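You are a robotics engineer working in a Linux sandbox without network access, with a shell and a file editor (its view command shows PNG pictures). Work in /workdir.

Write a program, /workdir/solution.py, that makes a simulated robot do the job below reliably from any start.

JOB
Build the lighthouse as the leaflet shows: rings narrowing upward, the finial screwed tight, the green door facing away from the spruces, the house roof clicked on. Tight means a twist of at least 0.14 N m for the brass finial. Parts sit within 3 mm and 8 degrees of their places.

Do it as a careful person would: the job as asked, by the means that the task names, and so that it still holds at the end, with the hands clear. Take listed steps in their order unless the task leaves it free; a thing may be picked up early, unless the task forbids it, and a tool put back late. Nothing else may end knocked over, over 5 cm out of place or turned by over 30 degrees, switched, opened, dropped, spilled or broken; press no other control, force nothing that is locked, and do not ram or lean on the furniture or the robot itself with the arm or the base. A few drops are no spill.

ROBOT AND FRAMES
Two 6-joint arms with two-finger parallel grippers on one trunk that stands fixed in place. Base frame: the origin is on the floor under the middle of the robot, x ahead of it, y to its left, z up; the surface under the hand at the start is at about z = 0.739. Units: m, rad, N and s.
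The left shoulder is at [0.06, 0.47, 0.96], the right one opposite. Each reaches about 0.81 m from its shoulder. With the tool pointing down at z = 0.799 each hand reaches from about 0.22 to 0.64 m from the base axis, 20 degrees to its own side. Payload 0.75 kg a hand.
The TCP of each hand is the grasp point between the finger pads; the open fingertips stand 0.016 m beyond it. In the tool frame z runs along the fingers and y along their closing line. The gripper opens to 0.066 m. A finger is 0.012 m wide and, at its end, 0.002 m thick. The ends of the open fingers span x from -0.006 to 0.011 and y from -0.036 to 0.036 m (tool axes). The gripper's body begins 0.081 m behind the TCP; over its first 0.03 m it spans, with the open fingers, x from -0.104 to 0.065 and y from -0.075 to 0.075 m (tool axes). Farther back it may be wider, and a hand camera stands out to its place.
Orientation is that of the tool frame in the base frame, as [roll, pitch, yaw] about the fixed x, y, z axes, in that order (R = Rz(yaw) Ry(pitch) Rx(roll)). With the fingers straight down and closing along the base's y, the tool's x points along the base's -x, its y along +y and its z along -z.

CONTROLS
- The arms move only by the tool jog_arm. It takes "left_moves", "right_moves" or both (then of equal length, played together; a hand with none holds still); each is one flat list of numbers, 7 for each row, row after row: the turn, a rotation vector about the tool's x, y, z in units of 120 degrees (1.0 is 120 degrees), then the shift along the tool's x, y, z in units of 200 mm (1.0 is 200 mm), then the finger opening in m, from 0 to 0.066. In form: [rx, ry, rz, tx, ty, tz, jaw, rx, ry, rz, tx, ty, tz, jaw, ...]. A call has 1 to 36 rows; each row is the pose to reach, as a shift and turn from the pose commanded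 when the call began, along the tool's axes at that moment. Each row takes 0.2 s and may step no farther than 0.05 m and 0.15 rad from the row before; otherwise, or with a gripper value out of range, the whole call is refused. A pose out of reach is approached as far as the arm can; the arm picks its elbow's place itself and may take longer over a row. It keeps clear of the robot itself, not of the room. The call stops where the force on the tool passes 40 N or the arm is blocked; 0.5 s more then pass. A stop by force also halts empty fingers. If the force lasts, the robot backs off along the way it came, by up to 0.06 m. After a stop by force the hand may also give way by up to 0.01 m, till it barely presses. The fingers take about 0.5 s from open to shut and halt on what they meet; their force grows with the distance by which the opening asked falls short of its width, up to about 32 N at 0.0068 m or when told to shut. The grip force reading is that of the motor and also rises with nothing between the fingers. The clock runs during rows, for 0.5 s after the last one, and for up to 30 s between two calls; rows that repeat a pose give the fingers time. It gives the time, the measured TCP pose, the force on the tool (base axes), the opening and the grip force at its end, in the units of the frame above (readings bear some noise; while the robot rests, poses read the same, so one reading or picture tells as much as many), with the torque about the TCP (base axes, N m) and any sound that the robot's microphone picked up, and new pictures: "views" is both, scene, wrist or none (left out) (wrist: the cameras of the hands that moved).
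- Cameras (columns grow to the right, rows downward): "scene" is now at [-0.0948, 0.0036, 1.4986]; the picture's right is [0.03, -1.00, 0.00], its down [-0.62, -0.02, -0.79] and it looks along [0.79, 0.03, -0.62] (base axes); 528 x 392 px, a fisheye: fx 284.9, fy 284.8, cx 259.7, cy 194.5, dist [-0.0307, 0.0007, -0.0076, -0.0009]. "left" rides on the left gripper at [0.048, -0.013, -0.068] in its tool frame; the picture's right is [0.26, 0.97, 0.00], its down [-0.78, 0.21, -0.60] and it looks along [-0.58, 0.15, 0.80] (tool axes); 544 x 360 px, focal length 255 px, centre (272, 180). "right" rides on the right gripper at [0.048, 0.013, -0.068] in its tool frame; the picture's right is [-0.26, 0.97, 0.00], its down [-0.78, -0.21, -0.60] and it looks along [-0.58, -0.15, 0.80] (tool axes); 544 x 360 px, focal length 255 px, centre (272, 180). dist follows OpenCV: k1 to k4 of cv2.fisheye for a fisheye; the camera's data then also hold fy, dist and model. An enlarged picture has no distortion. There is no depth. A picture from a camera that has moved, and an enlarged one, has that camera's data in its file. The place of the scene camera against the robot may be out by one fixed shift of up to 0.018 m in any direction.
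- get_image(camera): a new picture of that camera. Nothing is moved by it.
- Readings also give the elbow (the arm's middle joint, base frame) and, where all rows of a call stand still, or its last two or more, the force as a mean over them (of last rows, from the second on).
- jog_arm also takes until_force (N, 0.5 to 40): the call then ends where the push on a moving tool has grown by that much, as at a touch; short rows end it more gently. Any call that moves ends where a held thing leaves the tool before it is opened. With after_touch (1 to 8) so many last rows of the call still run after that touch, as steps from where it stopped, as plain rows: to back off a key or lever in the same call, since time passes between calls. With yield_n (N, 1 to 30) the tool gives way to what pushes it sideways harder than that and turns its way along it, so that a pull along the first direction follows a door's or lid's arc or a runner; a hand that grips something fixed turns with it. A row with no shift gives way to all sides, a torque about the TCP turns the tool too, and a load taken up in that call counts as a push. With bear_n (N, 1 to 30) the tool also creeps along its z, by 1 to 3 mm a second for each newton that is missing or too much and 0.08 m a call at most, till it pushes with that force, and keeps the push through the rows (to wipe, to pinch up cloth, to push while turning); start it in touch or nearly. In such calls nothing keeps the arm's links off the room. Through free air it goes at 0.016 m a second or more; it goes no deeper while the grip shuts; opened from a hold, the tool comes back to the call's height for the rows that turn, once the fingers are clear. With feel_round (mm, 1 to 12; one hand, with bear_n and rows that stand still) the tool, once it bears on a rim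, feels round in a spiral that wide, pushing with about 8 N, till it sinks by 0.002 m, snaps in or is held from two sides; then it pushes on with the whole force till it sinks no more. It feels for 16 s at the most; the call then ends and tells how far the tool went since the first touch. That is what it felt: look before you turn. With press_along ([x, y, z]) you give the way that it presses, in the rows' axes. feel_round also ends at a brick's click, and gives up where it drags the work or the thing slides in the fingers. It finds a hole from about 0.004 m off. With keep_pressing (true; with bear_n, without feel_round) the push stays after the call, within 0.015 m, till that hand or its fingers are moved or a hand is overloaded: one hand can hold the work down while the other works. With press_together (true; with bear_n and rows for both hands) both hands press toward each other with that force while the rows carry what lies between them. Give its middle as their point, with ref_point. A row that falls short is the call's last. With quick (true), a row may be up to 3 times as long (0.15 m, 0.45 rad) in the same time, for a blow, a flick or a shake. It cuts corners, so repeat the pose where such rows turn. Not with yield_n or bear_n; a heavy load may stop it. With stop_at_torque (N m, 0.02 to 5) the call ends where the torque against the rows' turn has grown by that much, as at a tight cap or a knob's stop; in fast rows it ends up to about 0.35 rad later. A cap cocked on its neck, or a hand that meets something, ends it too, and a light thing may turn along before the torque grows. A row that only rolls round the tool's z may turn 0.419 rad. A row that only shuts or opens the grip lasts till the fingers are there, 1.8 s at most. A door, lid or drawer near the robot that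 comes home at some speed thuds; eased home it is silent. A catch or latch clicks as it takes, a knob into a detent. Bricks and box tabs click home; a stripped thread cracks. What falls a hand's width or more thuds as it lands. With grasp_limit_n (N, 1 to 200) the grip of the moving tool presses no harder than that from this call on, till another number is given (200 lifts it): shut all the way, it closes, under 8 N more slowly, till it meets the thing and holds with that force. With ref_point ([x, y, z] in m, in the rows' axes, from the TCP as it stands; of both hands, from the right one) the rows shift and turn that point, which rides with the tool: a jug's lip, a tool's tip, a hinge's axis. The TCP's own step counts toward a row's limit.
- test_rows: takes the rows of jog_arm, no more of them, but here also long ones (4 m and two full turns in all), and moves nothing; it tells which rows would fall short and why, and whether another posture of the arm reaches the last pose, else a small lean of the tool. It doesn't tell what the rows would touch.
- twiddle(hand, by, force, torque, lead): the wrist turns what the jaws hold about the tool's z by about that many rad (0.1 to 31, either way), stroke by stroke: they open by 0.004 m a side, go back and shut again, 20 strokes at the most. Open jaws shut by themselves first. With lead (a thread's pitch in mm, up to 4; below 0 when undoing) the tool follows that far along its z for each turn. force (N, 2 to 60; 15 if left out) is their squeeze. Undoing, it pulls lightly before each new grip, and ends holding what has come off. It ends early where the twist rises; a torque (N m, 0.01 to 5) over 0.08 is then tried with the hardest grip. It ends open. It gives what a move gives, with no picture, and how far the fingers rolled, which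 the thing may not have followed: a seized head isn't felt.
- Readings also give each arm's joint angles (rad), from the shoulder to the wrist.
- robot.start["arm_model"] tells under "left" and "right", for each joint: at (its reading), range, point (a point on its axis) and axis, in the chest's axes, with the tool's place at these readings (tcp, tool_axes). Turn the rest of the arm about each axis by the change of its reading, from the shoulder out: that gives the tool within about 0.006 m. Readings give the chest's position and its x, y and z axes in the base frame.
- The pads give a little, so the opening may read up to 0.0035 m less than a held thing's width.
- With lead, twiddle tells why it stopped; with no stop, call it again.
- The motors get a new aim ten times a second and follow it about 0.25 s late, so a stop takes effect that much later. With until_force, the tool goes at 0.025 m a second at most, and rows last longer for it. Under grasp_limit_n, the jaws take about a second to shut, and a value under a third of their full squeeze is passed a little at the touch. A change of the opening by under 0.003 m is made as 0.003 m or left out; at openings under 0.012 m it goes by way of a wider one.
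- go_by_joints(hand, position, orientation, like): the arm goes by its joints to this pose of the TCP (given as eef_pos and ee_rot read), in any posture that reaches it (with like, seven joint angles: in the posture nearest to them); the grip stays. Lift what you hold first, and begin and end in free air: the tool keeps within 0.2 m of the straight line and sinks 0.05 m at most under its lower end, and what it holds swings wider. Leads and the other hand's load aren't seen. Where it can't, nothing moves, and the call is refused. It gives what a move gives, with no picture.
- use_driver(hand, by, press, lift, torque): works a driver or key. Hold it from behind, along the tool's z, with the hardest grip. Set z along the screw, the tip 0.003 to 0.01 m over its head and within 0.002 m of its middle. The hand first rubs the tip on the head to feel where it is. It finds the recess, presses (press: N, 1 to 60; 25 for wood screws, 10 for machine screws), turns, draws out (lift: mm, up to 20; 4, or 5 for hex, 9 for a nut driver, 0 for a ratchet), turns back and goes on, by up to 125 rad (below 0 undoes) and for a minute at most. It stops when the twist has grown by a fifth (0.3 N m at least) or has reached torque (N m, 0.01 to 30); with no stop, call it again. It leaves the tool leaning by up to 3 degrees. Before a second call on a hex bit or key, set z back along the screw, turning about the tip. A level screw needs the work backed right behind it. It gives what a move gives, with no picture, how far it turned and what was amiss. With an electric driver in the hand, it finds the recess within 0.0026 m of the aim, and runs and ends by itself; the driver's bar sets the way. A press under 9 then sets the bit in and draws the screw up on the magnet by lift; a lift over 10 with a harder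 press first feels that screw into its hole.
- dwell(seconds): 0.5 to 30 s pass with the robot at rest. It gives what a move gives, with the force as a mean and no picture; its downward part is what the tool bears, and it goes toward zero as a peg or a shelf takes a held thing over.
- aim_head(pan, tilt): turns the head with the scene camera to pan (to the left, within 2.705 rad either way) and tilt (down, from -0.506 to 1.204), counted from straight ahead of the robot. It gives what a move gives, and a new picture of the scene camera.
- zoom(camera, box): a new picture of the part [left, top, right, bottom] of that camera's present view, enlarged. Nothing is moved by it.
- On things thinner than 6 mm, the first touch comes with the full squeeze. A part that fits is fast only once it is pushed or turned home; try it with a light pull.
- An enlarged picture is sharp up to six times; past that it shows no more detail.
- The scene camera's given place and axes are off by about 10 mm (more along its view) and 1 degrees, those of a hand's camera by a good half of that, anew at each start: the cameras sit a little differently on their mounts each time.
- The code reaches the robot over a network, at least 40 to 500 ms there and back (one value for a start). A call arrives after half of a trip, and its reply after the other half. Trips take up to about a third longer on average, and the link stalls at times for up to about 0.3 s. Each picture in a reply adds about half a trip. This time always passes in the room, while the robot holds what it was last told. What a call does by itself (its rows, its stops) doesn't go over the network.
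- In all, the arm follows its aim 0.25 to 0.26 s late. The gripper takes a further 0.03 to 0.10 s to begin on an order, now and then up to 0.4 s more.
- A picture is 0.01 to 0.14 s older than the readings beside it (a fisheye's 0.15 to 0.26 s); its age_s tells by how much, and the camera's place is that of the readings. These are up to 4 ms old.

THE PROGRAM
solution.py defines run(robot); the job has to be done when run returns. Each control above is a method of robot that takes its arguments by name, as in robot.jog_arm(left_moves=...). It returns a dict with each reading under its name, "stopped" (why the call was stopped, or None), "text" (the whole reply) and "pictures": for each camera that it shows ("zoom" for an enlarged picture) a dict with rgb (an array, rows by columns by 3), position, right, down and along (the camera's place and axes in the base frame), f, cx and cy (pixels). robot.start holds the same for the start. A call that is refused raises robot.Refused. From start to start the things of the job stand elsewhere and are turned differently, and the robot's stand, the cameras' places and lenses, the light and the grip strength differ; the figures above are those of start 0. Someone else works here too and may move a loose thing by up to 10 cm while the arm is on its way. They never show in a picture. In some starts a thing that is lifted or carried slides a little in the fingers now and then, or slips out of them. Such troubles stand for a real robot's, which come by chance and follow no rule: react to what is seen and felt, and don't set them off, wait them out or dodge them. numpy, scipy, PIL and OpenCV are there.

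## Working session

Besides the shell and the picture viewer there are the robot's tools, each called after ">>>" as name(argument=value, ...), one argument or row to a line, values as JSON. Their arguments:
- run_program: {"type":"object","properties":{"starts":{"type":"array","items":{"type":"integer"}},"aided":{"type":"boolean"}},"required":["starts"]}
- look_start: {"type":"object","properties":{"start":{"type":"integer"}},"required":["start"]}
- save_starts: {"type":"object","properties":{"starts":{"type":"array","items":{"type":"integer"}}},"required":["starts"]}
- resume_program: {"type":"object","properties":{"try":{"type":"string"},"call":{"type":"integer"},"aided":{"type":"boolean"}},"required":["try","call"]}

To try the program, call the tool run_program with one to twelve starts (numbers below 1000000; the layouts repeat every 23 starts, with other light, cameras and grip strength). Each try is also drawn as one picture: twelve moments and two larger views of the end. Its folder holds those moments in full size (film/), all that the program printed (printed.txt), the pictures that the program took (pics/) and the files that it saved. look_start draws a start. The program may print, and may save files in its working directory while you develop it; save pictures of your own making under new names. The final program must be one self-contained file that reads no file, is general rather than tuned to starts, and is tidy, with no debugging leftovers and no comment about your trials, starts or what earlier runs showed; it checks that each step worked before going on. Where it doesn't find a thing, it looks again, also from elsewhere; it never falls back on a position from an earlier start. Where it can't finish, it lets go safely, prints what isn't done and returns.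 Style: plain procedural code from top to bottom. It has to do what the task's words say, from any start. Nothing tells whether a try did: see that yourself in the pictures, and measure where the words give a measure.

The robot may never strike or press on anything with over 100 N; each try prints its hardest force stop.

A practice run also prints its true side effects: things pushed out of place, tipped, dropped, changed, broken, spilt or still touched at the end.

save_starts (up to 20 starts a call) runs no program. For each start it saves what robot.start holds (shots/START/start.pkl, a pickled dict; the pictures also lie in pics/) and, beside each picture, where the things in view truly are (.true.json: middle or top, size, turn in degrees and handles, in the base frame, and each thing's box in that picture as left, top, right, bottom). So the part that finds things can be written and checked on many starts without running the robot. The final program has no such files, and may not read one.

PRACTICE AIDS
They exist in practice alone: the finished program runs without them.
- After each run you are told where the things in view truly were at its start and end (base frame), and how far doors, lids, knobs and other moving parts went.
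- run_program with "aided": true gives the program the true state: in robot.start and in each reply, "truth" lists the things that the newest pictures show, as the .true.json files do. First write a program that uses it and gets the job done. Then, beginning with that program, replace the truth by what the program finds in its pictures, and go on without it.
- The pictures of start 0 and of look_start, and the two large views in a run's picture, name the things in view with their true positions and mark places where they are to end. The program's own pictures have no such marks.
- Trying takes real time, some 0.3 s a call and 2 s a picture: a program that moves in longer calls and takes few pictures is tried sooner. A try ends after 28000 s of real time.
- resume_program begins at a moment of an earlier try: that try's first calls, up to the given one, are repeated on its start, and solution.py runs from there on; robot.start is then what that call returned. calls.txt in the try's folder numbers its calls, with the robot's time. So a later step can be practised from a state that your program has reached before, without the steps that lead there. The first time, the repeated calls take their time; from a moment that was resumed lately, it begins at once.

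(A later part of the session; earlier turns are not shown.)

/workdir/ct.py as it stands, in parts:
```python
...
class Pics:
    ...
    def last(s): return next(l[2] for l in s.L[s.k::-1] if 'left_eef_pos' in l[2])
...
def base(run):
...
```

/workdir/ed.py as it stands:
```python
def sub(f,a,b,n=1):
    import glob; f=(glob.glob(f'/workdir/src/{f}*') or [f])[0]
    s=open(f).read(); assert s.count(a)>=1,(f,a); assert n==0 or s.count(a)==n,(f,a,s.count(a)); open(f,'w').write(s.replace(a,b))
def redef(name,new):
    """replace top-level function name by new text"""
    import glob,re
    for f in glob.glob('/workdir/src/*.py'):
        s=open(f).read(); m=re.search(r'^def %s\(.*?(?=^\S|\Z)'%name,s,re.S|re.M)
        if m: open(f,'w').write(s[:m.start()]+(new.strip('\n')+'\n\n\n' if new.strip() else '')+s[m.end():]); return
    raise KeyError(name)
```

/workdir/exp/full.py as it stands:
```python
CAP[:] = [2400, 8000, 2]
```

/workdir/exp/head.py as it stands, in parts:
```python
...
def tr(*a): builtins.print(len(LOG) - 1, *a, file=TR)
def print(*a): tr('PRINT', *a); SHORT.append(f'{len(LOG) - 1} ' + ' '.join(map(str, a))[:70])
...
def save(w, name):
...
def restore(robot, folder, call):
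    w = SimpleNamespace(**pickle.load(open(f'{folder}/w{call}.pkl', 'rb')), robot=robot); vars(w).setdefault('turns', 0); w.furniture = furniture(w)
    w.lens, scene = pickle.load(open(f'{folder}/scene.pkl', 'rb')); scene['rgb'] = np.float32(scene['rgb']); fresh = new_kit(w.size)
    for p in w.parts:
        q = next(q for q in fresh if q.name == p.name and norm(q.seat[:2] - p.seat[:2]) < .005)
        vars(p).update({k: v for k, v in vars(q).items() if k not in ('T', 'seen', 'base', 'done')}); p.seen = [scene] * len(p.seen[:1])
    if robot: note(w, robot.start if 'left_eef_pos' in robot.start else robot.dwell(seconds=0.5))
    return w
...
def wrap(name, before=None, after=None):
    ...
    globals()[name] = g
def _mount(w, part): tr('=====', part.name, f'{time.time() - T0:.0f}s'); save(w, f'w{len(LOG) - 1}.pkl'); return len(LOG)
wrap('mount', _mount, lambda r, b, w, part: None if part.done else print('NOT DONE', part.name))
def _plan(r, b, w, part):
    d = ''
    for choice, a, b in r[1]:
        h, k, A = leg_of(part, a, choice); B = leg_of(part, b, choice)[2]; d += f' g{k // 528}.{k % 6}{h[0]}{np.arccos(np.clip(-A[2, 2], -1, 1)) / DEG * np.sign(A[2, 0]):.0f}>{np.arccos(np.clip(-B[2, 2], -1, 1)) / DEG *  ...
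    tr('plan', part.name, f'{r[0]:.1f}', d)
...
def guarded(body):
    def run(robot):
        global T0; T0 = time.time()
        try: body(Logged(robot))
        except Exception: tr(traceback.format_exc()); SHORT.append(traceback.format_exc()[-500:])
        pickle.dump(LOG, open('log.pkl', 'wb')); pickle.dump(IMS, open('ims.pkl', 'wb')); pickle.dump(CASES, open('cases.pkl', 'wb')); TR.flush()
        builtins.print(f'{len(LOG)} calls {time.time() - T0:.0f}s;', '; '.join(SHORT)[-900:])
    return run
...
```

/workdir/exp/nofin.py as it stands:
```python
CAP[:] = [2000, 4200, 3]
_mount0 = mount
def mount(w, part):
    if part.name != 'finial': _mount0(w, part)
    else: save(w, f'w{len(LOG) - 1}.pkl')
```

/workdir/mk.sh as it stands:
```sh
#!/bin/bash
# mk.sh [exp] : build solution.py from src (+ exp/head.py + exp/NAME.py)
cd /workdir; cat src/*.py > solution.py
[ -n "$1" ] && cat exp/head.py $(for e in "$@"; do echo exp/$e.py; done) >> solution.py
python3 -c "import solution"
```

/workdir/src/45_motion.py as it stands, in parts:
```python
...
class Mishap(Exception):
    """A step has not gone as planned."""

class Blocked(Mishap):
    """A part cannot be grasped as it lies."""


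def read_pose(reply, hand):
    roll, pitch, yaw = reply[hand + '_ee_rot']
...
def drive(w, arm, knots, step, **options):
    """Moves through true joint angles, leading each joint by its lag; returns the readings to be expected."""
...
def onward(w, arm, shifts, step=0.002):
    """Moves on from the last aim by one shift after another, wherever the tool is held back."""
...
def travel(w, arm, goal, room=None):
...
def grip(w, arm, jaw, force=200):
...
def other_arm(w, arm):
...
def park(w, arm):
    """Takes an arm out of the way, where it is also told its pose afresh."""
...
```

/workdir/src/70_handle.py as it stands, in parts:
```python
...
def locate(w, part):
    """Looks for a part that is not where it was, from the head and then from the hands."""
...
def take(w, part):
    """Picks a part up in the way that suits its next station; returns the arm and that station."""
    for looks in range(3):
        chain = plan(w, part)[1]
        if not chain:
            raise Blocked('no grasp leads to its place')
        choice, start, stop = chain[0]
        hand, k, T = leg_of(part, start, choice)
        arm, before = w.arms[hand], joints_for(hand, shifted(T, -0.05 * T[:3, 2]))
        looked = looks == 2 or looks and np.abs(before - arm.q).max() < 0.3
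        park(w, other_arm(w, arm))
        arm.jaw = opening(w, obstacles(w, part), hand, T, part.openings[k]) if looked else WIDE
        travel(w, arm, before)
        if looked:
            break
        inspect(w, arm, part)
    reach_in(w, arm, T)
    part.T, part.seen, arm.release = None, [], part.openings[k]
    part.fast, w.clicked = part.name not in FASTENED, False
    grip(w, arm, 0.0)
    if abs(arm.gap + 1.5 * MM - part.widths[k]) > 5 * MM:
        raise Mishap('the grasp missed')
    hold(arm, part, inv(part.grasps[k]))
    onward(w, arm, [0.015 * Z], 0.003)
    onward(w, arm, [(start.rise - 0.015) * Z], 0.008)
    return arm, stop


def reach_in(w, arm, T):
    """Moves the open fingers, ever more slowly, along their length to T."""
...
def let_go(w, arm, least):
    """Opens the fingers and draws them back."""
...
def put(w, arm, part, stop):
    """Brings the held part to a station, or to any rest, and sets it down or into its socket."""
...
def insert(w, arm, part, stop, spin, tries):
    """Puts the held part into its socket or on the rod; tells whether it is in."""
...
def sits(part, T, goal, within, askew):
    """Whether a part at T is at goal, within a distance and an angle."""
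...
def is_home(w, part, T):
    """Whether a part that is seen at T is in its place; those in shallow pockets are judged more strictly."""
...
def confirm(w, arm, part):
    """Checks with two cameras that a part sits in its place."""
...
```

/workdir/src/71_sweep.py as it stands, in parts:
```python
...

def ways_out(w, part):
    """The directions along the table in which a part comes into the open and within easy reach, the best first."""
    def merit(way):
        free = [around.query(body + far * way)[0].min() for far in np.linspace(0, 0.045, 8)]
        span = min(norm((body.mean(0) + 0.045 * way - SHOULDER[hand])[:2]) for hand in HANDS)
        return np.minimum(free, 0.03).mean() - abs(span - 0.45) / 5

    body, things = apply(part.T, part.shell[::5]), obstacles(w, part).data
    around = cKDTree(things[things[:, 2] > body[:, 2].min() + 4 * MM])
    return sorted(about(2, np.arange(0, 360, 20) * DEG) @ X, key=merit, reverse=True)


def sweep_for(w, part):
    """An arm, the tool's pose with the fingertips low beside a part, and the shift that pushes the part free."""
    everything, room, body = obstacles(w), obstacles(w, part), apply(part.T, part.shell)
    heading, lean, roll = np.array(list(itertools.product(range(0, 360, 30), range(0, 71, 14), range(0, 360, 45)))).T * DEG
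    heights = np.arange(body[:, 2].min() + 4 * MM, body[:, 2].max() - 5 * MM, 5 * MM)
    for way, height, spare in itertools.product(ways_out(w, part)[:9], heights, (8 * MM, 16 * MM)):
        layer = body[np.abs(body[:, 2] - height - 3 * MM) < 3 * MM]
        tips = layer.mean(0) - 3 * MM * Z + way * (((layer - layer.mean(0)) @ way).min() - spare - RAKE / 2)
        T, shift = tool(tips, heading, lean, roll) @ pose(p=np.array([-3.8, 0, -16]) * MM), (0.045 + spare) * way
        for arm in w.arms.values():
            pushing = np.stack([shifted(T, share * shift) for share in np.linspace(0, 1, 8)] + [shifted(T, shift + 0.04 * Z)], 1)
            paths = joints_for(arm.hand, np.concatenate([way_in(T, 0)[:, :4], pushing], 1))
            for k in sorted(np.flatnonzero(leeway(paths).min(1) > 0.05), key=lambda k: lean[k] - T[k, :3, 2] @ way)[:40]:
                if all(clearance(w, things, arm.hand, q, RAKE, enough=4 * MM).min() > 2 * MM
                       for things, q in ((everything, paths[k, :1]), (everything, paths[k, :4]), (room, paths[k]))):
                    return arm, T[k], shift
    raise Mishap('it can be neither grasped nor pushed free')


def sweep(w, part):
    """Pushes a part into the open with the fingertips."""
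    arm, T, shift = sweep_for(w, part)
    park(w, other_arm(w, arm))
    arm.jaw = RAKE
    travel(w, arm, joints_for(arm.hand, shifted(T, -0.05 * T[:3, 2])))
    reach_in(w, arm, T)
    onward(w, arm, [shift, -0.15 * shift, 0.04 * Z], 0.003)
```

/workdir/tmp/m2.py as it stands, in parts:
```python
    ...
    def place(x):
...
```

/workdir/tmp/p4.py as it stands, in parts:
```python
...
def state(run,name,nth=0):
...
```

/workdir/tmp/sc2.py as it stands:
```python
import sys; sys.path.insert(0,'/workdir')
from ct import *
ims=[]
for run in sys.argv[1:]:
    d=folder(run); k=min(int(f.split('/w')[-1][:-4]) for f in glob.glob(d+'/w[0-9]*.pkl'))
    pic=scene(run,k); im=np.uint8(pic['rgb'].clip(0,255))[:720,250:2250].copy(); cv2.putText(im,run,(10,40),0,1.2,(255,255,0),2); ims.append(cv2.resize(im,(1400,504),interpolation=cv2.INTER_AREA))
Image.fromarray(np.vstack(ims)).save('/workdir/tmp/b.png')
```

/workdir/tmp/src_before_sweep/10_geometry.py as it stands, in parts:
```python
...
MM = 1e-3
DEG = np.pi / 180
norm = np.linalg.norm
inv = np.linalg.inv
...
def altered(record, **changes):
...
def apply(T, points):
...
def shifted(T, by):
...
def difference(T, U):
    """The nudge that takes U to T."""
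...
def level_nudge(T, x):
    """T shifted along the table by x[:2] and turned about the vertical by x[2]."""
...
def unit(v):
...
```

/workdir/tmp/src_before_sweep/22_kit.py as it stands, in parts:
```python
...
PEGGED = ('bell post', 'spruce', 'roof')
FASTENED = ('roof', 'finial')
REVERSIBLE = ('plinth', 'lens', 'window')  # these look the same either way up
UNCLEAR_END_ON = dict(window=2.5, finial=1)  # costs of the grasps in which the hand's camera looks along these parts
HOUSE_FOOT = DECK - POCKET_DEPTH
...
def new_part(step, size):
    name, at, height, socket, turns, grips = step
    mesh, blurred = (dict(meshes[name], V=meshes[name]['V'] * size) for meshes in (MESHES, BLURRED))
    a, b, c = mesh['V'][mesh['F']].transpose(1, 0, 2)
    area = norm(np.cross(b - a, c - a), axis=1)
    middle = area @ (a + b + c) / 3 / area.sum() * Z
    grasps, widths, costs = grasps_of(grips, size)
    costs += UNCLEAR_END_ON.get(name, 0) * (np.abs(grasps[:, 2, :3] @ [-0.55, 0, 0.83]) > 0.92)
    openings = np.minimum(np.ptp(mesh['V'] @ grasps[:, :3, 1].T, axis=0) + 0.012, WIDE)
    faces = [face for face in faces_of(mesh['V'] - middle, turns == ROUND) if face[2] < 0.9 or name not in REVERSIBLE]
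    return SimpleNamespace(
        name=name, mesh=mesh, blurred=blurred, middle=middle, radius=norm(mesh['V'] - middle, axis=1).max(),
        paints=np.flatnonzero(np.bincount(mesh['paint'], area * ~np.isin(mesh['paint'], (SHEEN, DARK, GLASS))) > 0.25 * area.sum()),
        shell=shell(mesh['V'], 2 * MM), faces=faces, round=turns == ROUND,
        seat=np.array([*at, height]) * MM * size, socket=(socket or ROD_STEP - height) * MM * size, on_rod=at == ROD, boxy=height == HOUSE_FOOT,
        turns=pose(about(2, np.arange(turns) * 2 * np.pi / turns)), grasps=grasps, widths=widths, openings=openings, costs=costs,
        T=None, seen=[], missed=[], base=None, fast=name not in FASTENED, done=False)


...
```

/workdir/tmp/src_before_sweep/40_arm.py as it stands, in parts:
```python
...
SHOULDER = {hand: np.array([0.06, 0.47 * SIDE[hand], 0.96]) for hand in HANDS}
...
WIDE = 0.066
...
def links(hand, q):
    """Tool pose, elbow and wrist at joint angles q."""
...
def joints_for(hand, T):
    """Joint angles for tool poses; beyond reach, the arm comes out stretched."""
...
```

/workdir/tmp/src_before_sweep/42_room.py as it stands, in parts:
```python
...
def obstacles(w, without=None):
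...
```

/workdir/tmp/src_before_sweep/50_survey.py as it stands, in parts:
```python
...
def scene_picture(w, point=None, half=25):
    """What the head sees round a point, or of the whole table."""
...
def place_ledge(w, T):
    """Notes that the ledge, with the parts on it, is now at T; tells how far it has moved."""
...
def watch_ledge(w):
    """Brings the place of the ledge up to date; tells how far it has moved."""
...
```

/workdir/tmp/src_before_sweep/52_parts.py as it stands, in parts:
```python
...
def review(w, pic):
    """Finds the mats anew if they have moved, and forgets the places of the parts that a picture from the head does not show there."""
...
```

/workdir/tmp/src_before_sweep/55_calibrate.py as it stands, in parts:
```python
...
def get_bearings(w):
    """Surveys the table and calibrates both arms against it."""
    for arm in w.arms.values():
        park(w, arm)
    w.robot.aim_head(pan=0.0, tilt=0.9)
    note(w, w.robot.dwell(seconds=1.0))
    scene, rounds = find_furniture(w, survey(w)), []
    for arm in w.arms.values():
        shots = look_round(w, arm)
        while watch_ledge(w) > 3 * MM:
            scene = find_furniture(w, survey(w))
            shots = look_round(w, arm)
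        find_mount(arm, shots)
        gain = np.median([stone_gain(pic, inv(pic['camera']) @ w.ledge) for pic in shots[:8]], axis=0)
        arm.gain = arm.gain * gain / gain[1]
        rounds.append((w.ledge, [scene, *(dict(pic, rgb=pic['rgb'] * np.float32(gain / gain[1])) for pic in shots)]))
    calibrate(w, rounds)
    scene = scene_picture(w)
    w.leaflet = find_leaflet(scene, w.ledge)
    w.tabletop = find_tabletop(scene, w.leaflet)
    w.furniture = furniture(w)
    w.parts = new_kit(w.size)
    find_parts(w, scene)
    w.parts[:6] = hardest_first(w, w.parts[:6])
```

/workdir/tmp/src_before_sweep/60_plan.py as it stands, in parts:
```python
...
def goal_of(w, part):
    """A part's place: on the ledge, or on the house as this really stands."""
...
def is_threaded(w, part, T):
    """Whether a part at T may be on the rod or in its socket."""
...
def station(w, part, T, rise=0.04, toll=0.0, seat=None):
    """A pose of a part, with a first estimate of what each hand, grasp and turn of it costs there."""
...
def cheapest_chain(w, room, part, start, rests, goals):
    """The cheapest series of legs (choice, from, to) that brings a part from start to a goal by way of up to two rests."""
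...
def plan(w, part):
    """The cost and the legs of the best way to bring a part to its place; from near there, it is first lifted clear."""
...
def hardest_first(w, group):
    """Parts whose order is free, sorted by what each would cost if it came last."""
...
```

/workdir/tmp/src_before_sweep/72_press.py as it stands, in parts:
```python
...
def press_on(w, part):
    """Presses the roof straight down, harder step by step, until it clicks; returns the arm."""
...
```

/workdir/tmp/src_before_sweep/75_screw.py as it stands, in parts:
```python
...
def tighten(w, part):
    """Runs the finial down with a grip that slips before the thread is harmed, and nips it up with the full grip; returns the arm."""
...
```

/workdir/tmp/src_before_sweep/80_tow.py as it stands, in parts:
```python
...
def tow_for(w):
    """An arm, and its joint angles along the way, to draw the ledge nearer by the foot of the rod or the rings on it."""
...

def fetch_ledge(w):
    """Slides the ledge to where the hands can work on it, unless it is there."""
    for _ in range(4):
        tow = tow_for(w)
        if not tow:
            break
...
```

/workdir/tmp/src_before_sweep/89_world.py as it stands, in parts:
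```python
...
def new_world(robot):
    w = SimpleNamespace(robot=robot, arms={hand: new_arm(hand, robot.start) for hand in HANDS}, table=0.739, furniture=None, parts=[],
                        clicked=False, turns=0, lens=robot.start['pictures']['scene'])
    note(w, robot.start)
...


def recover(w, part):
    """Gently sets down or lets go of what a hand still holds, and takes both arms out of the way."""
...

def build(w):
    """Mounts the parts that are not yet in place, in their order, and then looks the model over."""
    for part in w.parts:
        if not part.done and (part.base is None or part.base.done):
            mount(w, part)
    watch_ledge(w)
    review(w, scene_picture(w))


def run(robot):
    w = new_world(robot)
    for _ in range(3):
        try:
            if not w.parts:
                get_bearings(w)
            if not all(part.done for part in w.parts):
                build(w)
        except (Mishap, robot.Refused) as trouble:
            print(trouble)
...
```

```bash
cd /workdir && python3 - <<'E'
from ed import *
sub('70_','''            raise Blocked('no grasp leads to its place')
''','''            part.T, part.blocked = None, part.blocked + 1
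            raise Mishap('no grasp leads to its place')
''')
sub('45_','''class Blocked(Mishap):
    """A part cannot be grasped as it lies."""


''','')
sub('71_','''    raise Mishap('it can be neither grasped nor pushed free')
''','')
sub('71_','''def ways_out(''','''def is_hemmed_in(w, part):
    """Whether a loose part lies where no hand can take it."""
    here = station(w, part, part.T)
    return not is_threaded(w, part, part.T) and not cheapest_chain(w, obstacles(w, part), part, here, [], [here])[1]


def ways_out(''')
redef('sweep','''
def sweep(w, part):
    """Pushes a part into the open with the fingertips."""
    push, room = sweep_for(w, part), obstacles(w)
    part.missed.append(part.T)
    part.T, part.blocked = None, part.blocked + 1
    if not push:
        raise Mishap('it can be neither grasped nor pushed free')
    arm, T, shift = push
    park(w, other_arm(w, arm))
    arm.jaw = RAKE
    travel(w, arm, joints_for(arm.hand, shifted(T, -0.05 * T[:3, 2])), room)
    reach_in(w, arm, T)
    onward(w, arm, [shift, -0.15 * shift, 0.04 * Z], 0.003)
    park(w, arm)
''')
sub('22_',"T=None, seen=[], missed=[], base=None, fast=name not in FASTENED, done=False)","T=None, seen=[], missed=[], blocked=0, tries=0, base=None, fast=name not in FASTENED, done=False)")
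sub('22_',"FASTENED = ('roof', 'finial')\n","FASTENED = ('roof', 'finial')\nANY_ORDER = ('bell post', 'spruce', 'shed', 'house')  # these share one step of the leaflet\n")
redef('hardest_first','''
def put_hardest_first(w):
    """Sorts the parts whose order is free by what each would cost if it came last."""
    def hardness(part):
        if part.name not in ANY_ORDER:
            return 0
        later = altered(w, parts=[altered(other, T=goal_of(w, other), done=True) if other is not part and other.name in ANY_ORDER else other
                                  for other in w.parts])
        cost = 0 if part.T is None or part.done else plan(later, part)[0]
        return min(cost, 50) + 10 * norm(goal_of(w, part)[:3, 3] - SHOULDER['right'])

    w.parts = sorted(w.parts, key=hardness, reverse=True)
''')
sub('55_',"    w.parts[:6] = hardest_first(w, w.parts[:6])\n","    put_hardest_first(w)\n")
redef('fetch_ledge','''
def fetch_ledge(w, arm, path):
    """Slides the ledge to where the hands can work on it."""
    w.tows += 1
    park(w, other_arm(w, arm))
    arm.jaw = arm.release = WIDE
    travel(w, arm, path[0])
    if watch_ledge(w) < 3 * MM:
        reach_in(w, arm, links(arm.hand, path[3])[0])
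        grip(w, arm, 0.0)
        if arm.gap > 5 * MM:
            taken, aim = arm.tcp, links(arm.hand, path[-1])[0]
            drive(w, arm, path[3:], 0.008)
            onward(w, arm, [(aim - arm.tcp)[:3, 3] * [0.8, 0.8, 0]], 0.004)
            place_ledge(w, level_nudge(w.ledge, difference(arm.tcp @ inv(taken) @ w.ledge, w.ledge)[[0, 1, 5]]))
        let_go(w, arm, WIDE)
    park(w, arm)
    watch_ledge(w)
    review(w, scene_picture(w))
    put_hardest_first(w)
''')
sub('89_',"clicked=False, turns=0,","clicked=False, turns=0, tows=0,")
redef('mount','''
def work_at(w, part):
    """Brings a part one stage nearer to sitting in its place."""
    if part.T is None:
        locate(w, part)
    if part.seen and is_home(w, part, part.T):
        part.done = True
    elif part.name == 'roof' and sits(part, part.T, goal_of(w, part), 4.5 * MM, 10 * DEG):
        confirm(w, press_on(w, part), part)
    elif part.name == 'finial' and sits(part, part.T, goal_of(w, part), 0.015, np.inf):
        confirm(w, tighten(w, part), part)
    elif part.blocked and is_hemmed_in(w, part):
        sweep(w, part)
    else:
        arm, stop = take(w, part)
        if put(w, arm, part, stop).seat is part and part.fast:
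            confirm(w, arm, part)


def next_part(w):
    """The part that is due; where the order is free, one that could not be grasped waits for the others."""
    due = [part for part in w.parts if not part.done and part.tries < 12 and (part.base is None or part.base.done)]
    return min([part for part in due if part.name in ANY_ORDER] or due[:1], key=lambda part: part.blocked, default=None)
''')
redef('build','''
def build(w):
    """Mounts the parts that are not yet in place, in their order, and then looks the model over."""
    for part in w.parts:
        part.tries = 0
    while part := next_part(w):
        try:
            if tow := w.tows < 8 and tow_for(w):
                fetch_ledge(w, *tow)
            else:
                part.tries += 1
                work_at(w, part)
        except (Mishap, w.robot.Refused) as trouble:
            print(f'{part.name}: {trouble}')
            recover(w, part)
    watch_ledge(w)
    review(w, scene_picture(w))
''')
sub('exp/head.py','''def _mount(w, part): tr('=====', part.name, f'{time.time() - T0:.0f}s'); save(w, f'w{len(LOG) - 1}.pkl'); return len(LOG)
wrap('mount', _mount, lambda r, b, w, part: None if part.done else print('NOT DONE', part.name))''','''def _mount(w, part):
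    if part.tries == 1: tr('=====', part.name, f'{time.time() - T0:.0f}s'); save(w, f'w{len(LOG) - 1}.pkl')
    else: tr('--- try', part.tries, part.name)
    if part.tries == 11: print('NOT DONE', part.name)
wrap('work_at', _mount); wrap('get_bearings', None, lambda r, b, w: save(w, f'w{len(LOG) - 1}.pkl'))
wrap('sweep_for', None, lambda r, b, w, part: print('sweep', part.name, r and f'{r[0].hand} {r[2] / MM} lean {np.arccos(min(-r[1][2, 2], 1)) / DEG:.0f} h {(r[1][2, 3] - w.table) / MM:.0f}'))''')
sub('exp/head.py',"vars(w).setdefault('turns', 0);","vars(w).setdefault('turns', 0); vars(w).setdefault('tows', 0);")
open('exp/nofin.py','w').write('''CAP[:] = [2000, 6000, 2]
_next0 = next_part
def next_part(w):
    part = _next0(w)
    if part and part.name != 'finial': return part
    save(w, f'w{len(LOG) - 1}.pkl')
''')
E
./mk.sh full; cat > tmp/p5.py <<'E'
import sys,time; sys.path.insert(0,'/workdir/tmp')
from p4 import *
for run,name,n in (('028_start20','roof',0),('028_start14','spruce',2)):
    w,part=state(run,name,n)
    for i in range(3):
        t=time.time(); h=is_hemmed_in(w,part); P(run,name,'hemmed',h,f'{time.time()-t:.1f}s')
        if not h: P('plan',plan(w,part)[0]); break
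        t=time.time(); r=sweep_for(w,part); P(f'{time.time()-t:.1f}s',r and (r[0].hand,(r[1][:3,3]-apply(part.T,part.middle))/MM,np.round(r[1][:3,:3].T,2).tolist(),r[2]/MM,(r[1][2,3]-w.table)/MM))
        if not r: break
        part.T=shifted(part.T,unit(r[2])*.045)
w,part=state('028_start14','spruce',2)
for p in w.parts[:6]:
    if p is not part: p.T=goal_of(w,p); p.done=True
P('last',plan(w,part)[0])
E
python3 tmp/p5.py
```

```text
028_start20 roof hemmed True 0.1s
0.6s ('right', array([ 12.3, -35.1,  24.5]), [[-0.37, -0.64, -0.67], [-0.87, 0.5, 0.0], [0.33, 0.58, -0.74]], array([-26.5,  45.9,   0. ]), np.float64(38.453067410706865))
028_start20 roof hemmed False 0.1s
plan 3.779874222398088
028_start14 spruce hemmed True 0.2s
1.0s None
last 7.347828255428245
```

```bash
cd /workdir && python3 - <<'E'
from ed import *
sub('71_',"body[:, 2].max() - 5 * MM, 5 * MM)","body[:, 2].max() - 5 * MM, 3 * MM)")
sub('exp/head.py',"builtins.print(f'{len(LOG)} calls {time.time() - T0:.0f}s;'","import resource; builtins.print(f'{len(LOG)} calls {time.time() - T0:.0f}s cpu {time.process_time():.0f}s {resource.getrusage(0).ru_maxrss // 1024}MB;'")
open('exp/full.py','w').write('CAP[:] = [2400, 11000, 2]\n')
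E
./mk.sh full; python3 tmp/p5.py
```

```text
028_start20 roof hemmed True 0.1s
0.7s ('right', array([ 14.9, -33.7,  24. ]), [[-0.76, -0.44, -0.47], [-0.5, 0.87, 0.0], [0.41, 0.23, -0.88]], array([-26.5,  45.9,   0. ]), np.float64(38.018186786867304))
028_start20 roof hemmed False 0.1s
plan 3.779874222398088
028_start14 spruce hemmed True 0.2s
1.4s None
last 7.347828255428245
```

>>> run_program(
  starts=[37,43,41,45,40,44],
  aided=true,
)

```text
start 37: the program ran to its end; ended at 2489 s after 1029 calls; force stops 0; side effects: none; picture: runs/030_start37/film.png
truly, at the start (base frame, m): granite ledge middle [0.521, 0.008, 0.855], turned -171.0 degrees; tower plinth middle [0.41, 0.206, 0.769], turned -134.0 degrees; large red ring middle [0.495, 0.265, 0.773], turned -56.0 degrees; large white ring middle [0.391, 0.405, 0.773], turned -128.0 degrees; medium red ring middle [0.598, 0.32, 0.773], turned 84.0 degrees; medium white ring middle [0.37, 0.326, 0.756], turned 138.0 degrees; small red ring middle [0.664, 0.394, 0.765], turned 102.0 degrees; small white ring middle [0.556, 0.163, 0.756], turned 55.0 degrees; railed gallery middle [0.512, 0.392, 0.773], turned -84.0 degrees; amber lens middle [0.394, -0.238, 0.758], turned -66.0 degrees; lantern window middle [0.409, -0.273, 0.76], turned 33.0 degrees; lantern dome middle [0.634, 0.183, 0.756], turned 5.0 degrees; keeper house middle [0.6, -0.181, 0.781], turned 27.0 degrees; oil shed middle [0.569, -0.449, 0.761], turned 108.0 degrees; toy spruce middle [0.728, -0.157, 0.77], turned 128.0 degrees; toy spruce middle [0.678, -0.23, 0.787], turned -84.0 degrees
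truly, at the end (base frame, m): granite ledge middle [0.374, -0.002, 0.855], turned 118.0 degrees; large red ring middle [0.383, -0.083, 0.789], turned -149.0 degrees; large white ring middle [0.383, -0.082, 0.809], turned -12.0 degrees; medium red ring middle [0.383, -0.082, 0.829], turned -48.0 degrees; medium white ring middle [0.383, -0.083, 0.849], turned 36.0 degrees; small red ring middle [0.383, -0.082, 0.869], turned 114.0 degrees; small white ring middle [0.383, -0.082, 0.889], turned 64.0 degrees; railed gallery middle [0.383, -0.082, 0.908], turned -55.0 degrees; amber lens middle [0.383, -0.082, 0.919], turned -95.0 degrees; lantern window middle [0.382, -0.082, 0.921], turned 26.0 degrees; lantern dome middle [0.383, -0.082, 0.944], turned 15.0 degrees; keeper house middle [0.392, 0.02, 0.78], turned 118.0 degrees; oil shed middle [0.369, 0.089, 0.78], turned 117.0 degrees; toy spruce middle [0.311, 0.071, 0.791], turned 42.0 degrees; toy spruce middle [0.32, -0.018, 0.791], turned -81.0 degrees; toy spruce middle [0.3, 0.023, 0.791], turned 0.0 degrees
1030 calls 4221s cpu 243s 503MB; 101 ledge moved 21.3; 127 ledge moved 5.6; 138 spruce: no grasp leads to its place; 1029 The lighthouse is built.

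start 43: the program ran to its end; ended at 2099 s after 1014 calls; force stops 0; side effects: none; picture: runs/030_start43/film.png
truly, at the start (base frame, m): granite ledge middle [0.515, 0.029, 0.853], turned -96.0 degrees; tower plinth middle [0.43, 0.243, 0.762], turned 149.0 degrees; large red ring middle [0.574, 0.319, 0.772], turned -96.0 degrees; large white ring middle [0.494, 0.459, 0.767], turned -6.0 degrees; medium red ring middle [0.624, 0.178, 0.765], turned -125.0 degrees; medium white ring middle [0.469, 0.336, 0.772], turned -94.0 degrees; small red ring middle [0.676, 0.443, 0.764], turned -172.0 degrees; small white ring middle [0.545, 0.189, 0.764], turned 117.0 degrees; railed gallery middle [0.401, 0.33, 0.754], turned -97.0 degrees; amber lens middle [0.416, -0.216, 0.774], turned -149.0 degrees; lantern window middle [0.35, -0.179, 0.758], turned 131.0 degrees; lantern dome middle [0.639, 0.31, 0.772], turned -48.0 degrees; keeper house middle [0.496, -0.194, 0.779], turned -144.0 degrees; brick chimney middle [0.362, -0.303, 0.761], turned 147.0 degrees; oil shed middle [0.494, -0.351, 0.78], turned -171.0 degrees; toy spruce middle [0.446, -0.112, 0.78], turned 87.0 degrees
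truly, at the end (base frame, m): granite ledge middle [0.407, 0.028, 0.853], turned -23.0 degrees; tower plinth middle [0.35, 0.084, 0.772], turned -154.0 degrees; large red ring middle [0.349, 0.085, 0.787], turned 90.0 degrees; large white ring middle [0.349, 0.085, 0.807], turned 168.0 degrees; medium red ring middle [0.349, 0.085, 0.827], turned 154.0 degrees; medium white ring middle [0.35, 0.084, 0.847], turned -54.0 degrees; small red ring middle [0.349, 0.085, 0.868], turned 51.0 degrees; railed gallery middle [0.349, 0.085, 0.907], turned -132.0 degrees; lantern window middle [0.349, 0.083, 0.919], turned 67.0 degrees; lantern dome middle [0.35, 0.085, 0.942], turned -80.0 degrees; keeper house middle [0.408, 0.0, 0.778], turned -23.0 degrees; oil shed middle [0.47, -0.039, 0.779], turned 157.0 degrees; toy spruce middle [0.481, 0.056, 0.79], turned -174.0 degrees; toy spruce middle [0.503, 0.012, 0.79], turned -121.0 degrees; toy spruce middle [0.439, 0.076, 0.79], turned 100.0 degrees; fog bell middle [0.331, 0.001, 0.783], turned -52.0 degrees
1015 calls 3586s cpu 238s 543MB; 101 ledge moved 7.1; 125 spruce: a pose was out of reach; 326 roof: no grasp leads to its place; 341 sweep roof right [-26.5  45.9   0. ] lean 28 h 38; 542 large white ring: it is not where it was; 1014 The lighthouse is built.

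start 41: the program ran to its end; ended at 4017 s after 1435 calls; force stops 1, the hardest at 44 N; side effects: none; picture: runs/030_start41/film.png
truly, at the start (base frame, m): granite ledge middle [0.484, -0.01, 0.84], turned -77.0 degrees; tower plinth middle [0.396, 0.155, 0.755], turned -167.0 degrees; large red ring middle [0.416, 0.287, 0.761], turned -6.0 degrees; large white ring middle [0.36, 0.401, 0.755], turned -26.0 degrees; medium red ring middle [0.55, 0.225, 0.761], turned -167.0 degrees; medium white ring middle [0.328, 0.293, 0.744], turned -81.0 degrees; small red ring middle [0.631, 0.348, 0.744], turned -83.0 degrees; small white ring middle [0.483, 0.181, 0.761], turned 37.0 degrees; railed gallery middle [0.474, 0.366, 0.76], turned -83.0 degrees; amber lens middle [0.404, -0.246, 0.745], turned -6.0 degrees; lantern window middle [0.388, -0.409, 0.747], turned 9.0 degrees; lantern dome middle [0.543, 0.304, 0.76], turned 156.0 degrees; keeper house middle [0.499, -0.282, 0.768], turned 69.0 degrees; brick chimney middle [0.364, -0.307, 0.75], turned 32.0 degrees; oil shed middle [0.63, -0.393, 0.768], turned -10.0 degrees; toy spruce middle [0.552, -0.138, 0.751], turned -7.0 degrees
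truly, at the end (base frame, m): granite ledge middle [0.39, 0.016, 0.84], turned -29.0 degrees; tower plinth middle [0.34, 0.076, 0.76], turned 103.0 degrees; large red ring middle [0.339, 0.077, 0.775], turned -3.0 degrees; large white ring middle [0.339, 0.076, 0.795], turned 96.0 degrees; medium red ring middle [0.34, 0.076, 0.814], turned 15.0 degrees; medium white ring middle [0.339, 0.077, 0.834], turned -163.0 degrees; small red ring middle [0.339, 0.077, 0.854], turned -134.0 degrees; small white ring middle [0.339, 0.076, 0.873], turned -11.0 degrees; railed gallery middle [0.339, 0.076, 0.893], turned -135.0 degrees; amber lens middle [0.339, 0.076, 0.903], turned 76.0 degrees; lantern window middle [0.34, 0.075, 0.905], turned -45.0 degrees; lantern dome middle [0.34, 0.077, 0.927], turned 113.0 degrees; keeper house middle [0.444, -0.005, 0.784], turned 177.0 degrees; oil shed middle [0.445, -0.056, 0.767], turned -29.0 degrees; toy spruce middle [0.485, -0.01, 0.778], turned -18.0 degrees; toy spruce middle [0.464, 0.036, 0.778], turned 171.0 degrees
1436 calls 5406s cpu 1601s 619MB; ol passed ; 1030 house: no grasp leads to its place; 1131 house: it is nowhere to be seen; 1174 house: it is nowhere to be seen; 1217 house: it is nowhere to be seen; 1260 house: it is nowhere to be seen; 1303 house: it is nowhere to be seen; 1346 house: it is nowhere to be seen; 1389 house: it is nowhere to be seen; 1392 NOT DONE spruce; 1432 house: it is nowhere to be seen; 1435 NOT DONE house; t.zoom(camera='scene', box=[int(edge) for edge in (*centre - half, *centre + half)])['pictures']['zoom']
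           ~~~~~~~~~~~~^^^^^^^^^^^^^^^^^^^^^^^^^^^^^^^^^^^^^^^^^^^^^^^^^^^^^^^^^^^^^^^^^^^^^^^^^^^^^^
  File "solution.py", line 2212, in f
    if len(LOG) > CAP[0] or t - T0 > CAP[1] or sum('NOT DONE' in x for x in SHORT) >= CAP[2]: raise SystemError('cap')
                                                                                              ^^^^^^^^^^^^^^^^^^^^^^^^
SystemError: cap

start 45: the program ran to its end; ended at 2053 s after 995 calls; force stops 0; side effects: none; picture: runs/030_start45/film.png
truly, at the start (base frame, m): granite ledge middle [0.562, 0.004, 0.838], turned -15.0 degrees; tower plinth middle [0.447, 0.202, 0.755], turned 41.0 degrees; large red ring middle [0.573, 0.304, 0.759], turned -94.0 degrees; large white ring middle [0.456, 0.43, 0.755], turned 41.0 degrees; medium red ring middle [0.647, 0.17, 0.753], turned 107.0 degrees; medium white ring middle [0.42, 0.286, 0.742], turned -175.0 degrees; small red ring middle [0.708, 0.309, 0.752], turned 70.0 degrees; small white ring middle [0.568, 0.226, 0.759], turned -94.0 degrees; railed gallery middle [0.579, 0.382, 0.758], turned -94.0 degrees; amber lens middle [0.396, -0.2, 0.744], turned -70.0 degrees; lantern window middle [0.369, -0.311, 0.745], turned -103.0 degrees; lantern dome middle [0.504, 0.312, 0.759], turned 112.0 degrees; keeper house middle [0.494, -0.204, 0.766], turned 178.0 degrees; brick chimney middle [0.395, -0.251, 0.748], turned -79.0 degrees; oil shed middle [0.557, -0.399, 0.766], turned -22.0 degrees; toy spruce middle [0.579, -0.148, 0.767], turned -92.0 degrees
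truly, at the end (base frame, m): granite ledge middle [0.425, -0.037, 0.838], turned 32.0 degrees; large red ring middle [0.347, -0.052, 0.774], turned 108.0 degrees; large white ring middle [0.347, -0.052, 0.794], turned 156.0 degrees; medium red ring middle [0.347, -0.052, 0.813], turned 151.0 degrees; medium white ring middle [0.348, -0.052, 0.833], turned 78.0 degrees; small red ring middle [0.348, -0.052, 0.852], turned 60.0 degrees; small white ring middle [0.348, -0.052, 0.872], turned -117.0 degrees; railed gallery middle [0.348, -0.052, 0.891], turned -104.0 degrees; amber lens middle [0.348, -0.052, 0.901], turned -13.0 degrees; lantern window middle [0.347, -0.053, 0.903], turned -74.0 degrees; lantern dome middle [0.347, -0.052, 0.925], turned 20.0 degrees; keeper house middle [0.448, -0.053, 0.765], turned 32.0 degrees; brick chimney middle [0.448, -0.053, 0.805], turned -57.0 degrees; oil shed middle [0.513, -0.024, 0.766], turned 32.0 degrees; toy spruce middle [0.443, 0.038, 0.776], turned -74.0 degrees; toy spruce middle [0.404, 0.015, 0.776], turned -81.0 degrees
996 calls 3723s cpu 181s 503MB; 101 ledge moved 25.8; 995 The lighthouse is built.

start 40: the program ran to its end; ended at 4179 s after 1656 calls; force stops 0; side effects: none; picture: runs/030_start40/film.png
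truly, at the start (base frame, m): granite ledge middle [0.538, 0.018, 0.841], turned 161.0 degrees; tower plinth middle [0.552, 0.196, 0.757], turned 141.0 degrees; large red ring middle [0.584, 0.294, 0.761], turned -96.0 degrees; large white ring middle [0.46, 0.398, 0.755], turned 121.0 degrees; medium red ring middle [0.632, 0.197, 0.761], turned 174.0 degrees; medium white ring middle [0.502, 0.304, 0.761], turned -96.0 degrees; small red ring middle [0.66, 0.384, 0.761], turned 57.0 degrees; small white ring middle [0.683, 0.115, 0.744], turned 7.0 degrees; railed gallery middle [0.423, 0.318, 0.744], turned 73.0 degrees; amber lens middle [0.34, -0.206, 0.746], turned 74.0 degrees; lantern window middle [0.376, -0.264, 0.747], turned -111.0 degrees; lantern dome middle [0.678, 0.306, 0.761], turned 4.0 degrees; keeper house middle [0.635, -0.323, 0.768], turned 53.0 degrees; brick chimney middle [0.371, -0.311, 0.75], turned -77.0 degrees; oil shed middle [0.487, -0.373, 0.769], turned 157.0 degrees; toy spruce middle [0.631, -0.165, 0.769], turned 117.0 degrees
truly, at the end (base frame, m): granite ledge middle [0.394, -0.026, 0.841], turned 72.0 degrees; tower plinth middle [0.342, -0.087, 0.76], turned 97.0 degrees; large red ring middle [0.343, -0.087, 0.776], turned -51.0 degrees; large white ring middle [0.343, -0.088, 0.796], turned -162.0 degrees; medium red ring middle [0.343, -0.087, 0.815], turned 140.0 degrees; medium white ring middle [0.343, -0.088, 0.835], turned -50.0 degrees; small red ring middle [0.343, -0.087, 0.855], turned 29.0 degrees; small white ring middle [0.342, -0.088, 0.875], turned -94.0 degrees; railed gallery middle [0.423, 0.318, 0.744], turned 73.0 degrees; amber lens middle [0.34, -0.206, 0.746], turned 74.0 degrees; lantern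 dome middle [0.678, 0.306, 0.761], turned 4.0 degrees; keeper house middle [0.422, -0.024, 0.767], turned 72.0 degrees; brick chimney middle [0.422, -0.023, 0.808], turned -108.0 degrees; oil shed middle [0.454, 0.041, 0.768], turned 72.0 degrees; toy spruce middle [0.344, 0.002, 0.778], turned 87.0 degrees; toy spruce middle [0.36, 0.044, 0.778], turned -106.0 degrees
1657 calls 4242s cpu 729s 496MB; here to be seen; 1309 gallery: it is nowhere to be seen; 1352 gallery: it is nowhere to be seen; 1395 gallery: it is nowhere to be seen; 1438 gallery: it is nowhere to be seen; 1481 gallery: it is nowhere to be seen; 1524 gallery: it is nowhere to be seen; 1567 gallery: it is nowhere to be seen; 1610 gallery: it is nowhere to be seen; 1653 gallery: it is nowhere to be seen; 1656 NOT DONE gallery; t.zoom(camera='scene', box=[int(edge) for edge in (*centre - half, *centre + half)])['pictures']['zoom']
           ~~~~~~~~~~~~^^^^^^^^^^^^^^^^^^^^^^^^^^^^^^^^^^^^^^^^^^^^^^^^^^^^^^^^^^^^^^^^^^^^^^^^^^^^^^
  File "solution.py", line 2212, in f
    if len(LOG) > CAP[0] or t - T0 > CAP[1] or sum('NOT DONE' in x for x in SHORT) >= CAP[2]: raise SystemError('cap')
                                                                                              ^^^^^^^^^^^^^^^^^^^^^^^^
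SystemError: cap

start 44: the program ran to its end; ended at 1906 s after 935 calls; force stops 0; side effects: none; picture: runs/030_start44/film.png
truly, at the start (base frame, m): granite ledge middle [0.526, 0.058, 0.838], turned -90.0 degrees; tower plinth middle [0.457, 0.231, 0.755], turned -31.0 degrees; large red ring middle [0.596, 0.232, 0.76], turned 57.0 degrees; large white ring middle [0.41, 0.462, 0.752], turned -29.0 degrees; medium red ring middle [0.658, 0.331, 0.754], turned -16.0 degrees; medium white ring middle [0.381, 0.32, 0.743], turned -60.0 degrees; small red ring middle [0.609, 0.459, 0.753], turned -66.0 degrees; small white ring middle [0.529, 0.253, 0.76], turned -89.0 degrees; railed gallery middle [0.526, 0.408, 0.759], turned -89.0 degrees; amber lens middle [0.359, -0.219, 0.744], turned 41.0 degrees; lantern window middle [0.398, -0.299, 0.746], turned 83.0 degrees; lantern dome middle [0.456, 0.337, 0.759], turned 10.0 degrees; keeper house middle [0.488, -0.262, 0.766], turned 178.0 degrees; brick chimney middle [0.462, -0.196, 0.766], turned -77.0 degrees; oil shed middle [0.679, -0.357, 0.75], turned -102.0 degrees; toy spruce middle [0.585, -0.119, 0.767], turned 112.0 degrees
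truly, at the end (base frame, m): granite ledge middle [0.431, 0.008, 0.838], turned -32.0 degrees; tower plinth middle [0.384, 0.071, 0.759], turned 165.0 degrees; large red ring middle [0.385, 0.071, 0.774], turned -76.0 degrees; large white ring middle [0.384, 0.071, 0.794], turned 105.0 degrees; medium red ring middle [0.384, 0.071, 0.813], turned -137.0 degrees; medium white ring middle [0.384, 0.071, 0.832], turned -156.0 degrees; small red ring middle [0.384, 0.071, 0.852], turned 157.0 degrees; railed gallery middle [0.384, 0.071, 0.89], turned -122.0 degrees; lantern window middle [0.384, 0.07, 0.902], turned 163.0 degrees; lantern dome middle [0.384, 0.071, 0.924], turned -18.0 degrees; keeper house middle [0.426, -0.019, 0.766], turned -32.0 degrees; oil shed middle [0.48, -0.066, 0.766], turned -32.0 degrees; toy spruce middle [0.505, 0.023, 0.777], turned 156.0 degrees; toy spruce middle [0.468, 0.049, 0.777], turned -47.0 degrees; toy spruce middle [0.519, -0.023, 0.777], turned -135.0 degrees; fog bell middle [0.353, -0.005, 0.77], turned 125.0 degrees
936 calls 3508s cpu 198s 497MB; 102 ledge moved 17.6; 935 The lighthouse is built.
```

```bash
cd /workdir; grep -v "^[0-9]*   " runs/030_start41/trace.txt | awk '$1<620' | grep -v "found\|sits\|~\|calibrated\|enter q\|let go" | cut -c1-170 | head -120
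```

```text
86 plan bell post 1.3  g0.1r-30>-30G0
86 plan spruce 1.8  g0.1r38>38G0
86 plan spruce 8.9  g0.5r40>35R g0.1r48>-52G0
86 plan spruce 3.2  g0.3r17>-60G0
86 plan shed 0.9  g0.1r-8>-8G0
86 plan house 1.0  g0.1r15>15G0
86 tow left [-165.   -0.   -0.] [-0.   0.  48.7] over 0.88>0.01
93 grip 0.0 () gap 9.0 off [-0.2 -0.3  1.3] F [-2.2  2.5  2. ]
97 grip 0.066 () gap 65.9 off [ 0.4  0.4 -0.1] F [-0.   2.3 -0.5]
101 PRINT ledge moved 11.6
112 plan spruce 6.5  g0.1r19>18R g0.1r-48>53G0
112 plan spruce 1.5  g0.1r-30>-30G0
112 plan bell post 1.4  g0.1r-30>-30G0
112 plan house 0.8  g0.1r-0>0G0
112 plan shed 1.0  g0.1r-15>-15G0
112 towed off by [8.9 7.4 0. ] [ 0.   0.  -0.5] [0.481, 0.613]
112 ===== spruce 279s
112 plan spruce 3.6  g0.2l41>-60G0
115 inspect [ 0.2 -1.4 -0.7] [ 1.9 -5.   0.9] 0.91 tilt 101
115 plan spruce 5.9  g0.1r19>18R g0.1r-63>38G0
120 inspect [0.1 2.2 1. ] [ 1.7 -0.6  0.4] 0.89 tilt 100
120 plan spruce 3.6  g0.5l42>-60G0
129 grip 0.0 () gap 25.0 off [ 1.6 -0.6  0.2] F [-1.4  3.3  1.4]
134 inhand [-1.   0.3  2.3] [ 0.6  2.5 -1.1] 0.57
134 seat [0.  0.2 0.1] [-0.  0. -0.] [(283, 0.89)]
136 inhand [-0.6  0.1  1.4] [-0.   0.7  0.1] 0.58
136 seat [-0.3 -0.9 -0. ] [-0.  -0.1  0.1] [(239, 0.88)]
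147 inhand [-1.1  0.2  1.4] [-0.5 -2.5  0.9] 0.46
149 grip 0.05433874810110824 () gap 54.6 off [-0.1 -0.1 -0.1] F [ 0.7 -0.8 -0.2]
155 confirm True [0.79, 0.82]
155 ===== spruce 421s
155 plan spruce 1.5  g0.1r-30>-30G0
157 inspect [ 0.3  0.9 -0.4] [-0.   0.   0.9] 0.88 tilt 0
157 plan spruce 1.5  g0.1r-30>-30G0
164 grip 0.0 () gap 24.6 off [-0.5  0.5  0.2] F [1.2 0.8 0.1]
168 inhand [ 0.3 -0.2 -0.5] [-0.  1.  0.] 0.74
168 seat [ 1.9  0.8 -0.6] [ 0.1  0.  -0.2] [(395, 0.97)]
170 inhand [ 0.1  0.1 -0.1] [-0. -0.  0.] 0.76
170 seat [ 1.   1.3 -0.2] [ 0.2 -0.1  0. ] [(173, 0.97)]
180 inhand [-0.1 -0.  -0. ] [ 0.   0.1 -0. ] 0.75
182 grip 0.03833874810110824 () gap 38.6 off [-0.2  0.2  0.3] F [0.3 0.4 0.6]
188 confirm True [0.85, 0.82]
188 ===== bell post 478s
188 plan bell post 1.4  g0.1r-30>-30G0
190 inspect [-0.4 -0.5  0.4] [-0.   0.  21.3] 0.82 tilt 0
190 plan bell post 1.4  g0.1r-30>-30G0
196 grip 0.0 () gap 15.2 off [-1.2 -0.   0.5] F [-6.8 -1.8  0.9]
200 inhand [ 1.6  0.  -0.7] [-0.2 -0.4  0.1] 0.78
200 seat [ 1.1  1.3 -0.6] [ 0.2  0.  -0.1] [(249, 0.9)]
202 inhand [ 0.2  0.  -0.3] [ 0.  -0.2 -0. ] 0.78
202 seat [ 1.6  1.6 -0.2] [ 0.2 -0.  -0.1] [(261, 0.92)]
214 inhand [ 0.   0.  -0.2] [-0.1  0.8  0.1] 0.78
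216 grip 0.040318462820854925 () gap 40.2 off [ 1.3 -1.2 -0.4] F [0.8 0.6 0.9]
222 confirm True [0.83, 0.71]
222 ===== shed 544s
222 plan shed 1.0  g0.1r-15>-15G0
224 inspect [-0.8  0.1 -0.7] [-0.   0.  -0.5] 0.94 tilt 0
224 plan shed 0.9  g0.1r-15>-15G0
230 grip 0.0 () gap 26.9 off [-0.1 -0.4  0.4] F [-2.1 -0.6  1.8]
234 inhand [-0.5 -0.1 -0.6] [-0.4 -0.2  0.1] 0.74
234 seat [ 0.9  1.2 -0.1] [-0.  -0.2 -0. ] [(207, 0.84)]
236 inhand [ 0.1 -0.1  0.2] [-0.   0.8 -0. ] 0.88
236 seat [ 1.1  1.3 -0.5] [-0.1 -0.2 -0. ] [(204, 0.89)]
253 inhand [ 0.1 -0.  -0.2] [-0.1  1.4  0.1] 0.83
255 grip 0.048995148812149066 () gap 48.8 off [0.  1.1 0.1] F [0.8 0.7 0.1]
261 confirm True [0.9, 0.83]
261 ===== house 603s
261 plan house 0.8  g0.1r-0>-0G0
263 inspect [-0.4  0.3  0.9] [ 0. -0.  0.] 0.88 tilt 0
263 plan house 0.8  g0.0r-0>-0G0
269 grip 0.0 () gap 36.3 off [1.  0.5 0.8] F [-2.7 -1.4  1. ]
273 inhand [-1.3 -0.  -0.6] [ 0.4 -0.5  0.1] 0.87
273 seat [ 0.8  1.2 -0.4] [0.1 0.1 0. ] [(140, 0.76)]
275 inhand [ 0.1 -0.  -0.1] [0.3 0.1 0.1] 0.83
275 seat [ 0.9  0.7 -0.4] [ 0.2 -0.   0.1] [(152, 0.79)]
284 inhand [-0.1  0.  -0.3] [ 0.1 -0.3  0. ] 0.84
286 grip 0.04963757381293156 () gap 49.1 off [0.9 0.3 0. ] F [ 0.2 -0.1  1. ]
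292 confirm True [0.89, 0.79]
292 ===== spruce 647s
304 plan spruce 7.1  g0.1r-9>-5R g0.2r48>-53G0
306 inspect [-0.4  0.5 -0.8] [0.7 0.4 0.7] 0.89 tilt 100
306 plan spruce 7.1  g0.1r-9>-5R g0.2r48>-53G0
311 grip 0.0 () gap 25.0 off [0.4 0.3 3.3] F [-6.2 -4.2  1. ]
315 inhand [-0.4 -0.2  1. ] [0.3 0.3 1. ] 0.77
324 grip 0.05433874810110824 () gap 55.0 off [ 0. -0. -0.] F [ 0.   0.1 -0.1]
325 --- try 2 spruce
325 plan spruce 2.3  g0.2r48>-53G0
327 inspect [ 0.5 -1.1 -0.2] [-0.7  1.2 -1.2] 0.87 tilt 100
327 plan spruce 2.3  g0.2r48>-53G0
333 grip 0.0 () gap 24.6 off [1.5 0.9 0.7] F [-0.6  0.2  3. ]
337 inhand [-2.  -0.3  1.2] [-0.3  2.2  0.4] 0.60
337 seat [ 0.9  0.5 -0.6] [-0.1  0.1 -0.3] [(240, 0.9)]
339 inhand [-0.9  0.3  2.8] [ 0.6  1.7 -0.8] 0.57
339 seat [0.1 0.2 0.2] [ 0. -0.  0.] [(134, 0.96)]
358 inhand [1.  0.2 0.7] [ 0.6 -0.1 -0.8] 0.43
360 grip 0.05433874810110824 () gap 54.6 off [-0.3 -0.3 -0.1] F [ 0.8  0.6 -0.7]
366 confirm True [0.76, 0.79]
366 ===== roof 771s
366 plan roof 1.3  g0.5r-8>-8G0
368 inspect [-0.6  0.1  0.6] [ 0. -0. -0.] 0.92 tilt 0
368 plan roof 1.2  g0.1r-8>-8G0
375 grip 0.0 () gap 53.0 off [-0.9 -0.4 -0.5] F [-2.7 -1.1  1.4]
379 inhand [ 0.4 -0.1  0.7] [-0.2  0.   0.1] 0.86
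379 seat [ 1.   1.  -0.5] [ 0.1 -0.1 -0. ] [(56, 0.45), (162, 0.85)]
381 inhand [-0.1  0.   0.1] [-0.1 -0.2 -0. ] 0.84
381 seat [ 1.4  1.3 -0.7] [ 0.1 -0.1  0. ] [(121, 0.86), (100, 0.88)]
389 inhand [0.  0.  0.1] [-0.1  0.4  0. ] 0.87
391 grip 0.066 () gap 65.9 off [ 1.6 -1.5  0.3] F [ 2.5  3.9 -0. ]
392 --- try 2 roof
392 press right lean 0 [0.96, 0.91, 0.94, -0.0, 1.29, -1.68]
394 seat [ 0.6  1.3 -0.4] [ 0.1 -0.1  0. ] [(23, 0.7), (131, 0.8)]
403 grip 0.041999999999999996 () gap 42.1 off [ 0.4 -1.1  0. ] F [0.4 0.7 0.6]
409 confirm True [0.88, 0.89]
409 ===== chimney 826s
409 plan chimney 0.4  g0.0r-0>0G0
411 inspect [ 0.3  0.8 -0.4] [ 0. -0. -0.] 0.90 tilt 0
411 plan chimney 0.4  g0.0r-0>0G0
417 grip 0.0 () gap 10.1 off [-0.2 -0.7  0.6] F [1.1 0.5 3.7]
421 inhand [-1.4 -0.3 -0. ] [-0.2  0.2 -0. ] 0.93
421 seat [ 0.9  0.7 -0.2] [ 0.1 -0.   0. ] [(310, 0.87), (110, 0.74)]
```

```bash
cd /workdir && python3 tmp/sc2.py 030_start40 030_start41; grep "gallery" runs/030_start40/trace.txt | head -8
```

```text
86 found gallery None
698 ===== gallery 1709s
710 found gallery None
712 found gallery None
714 found gallery None
716 found gallery None
718 found gallery None
721 found gallery None
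```

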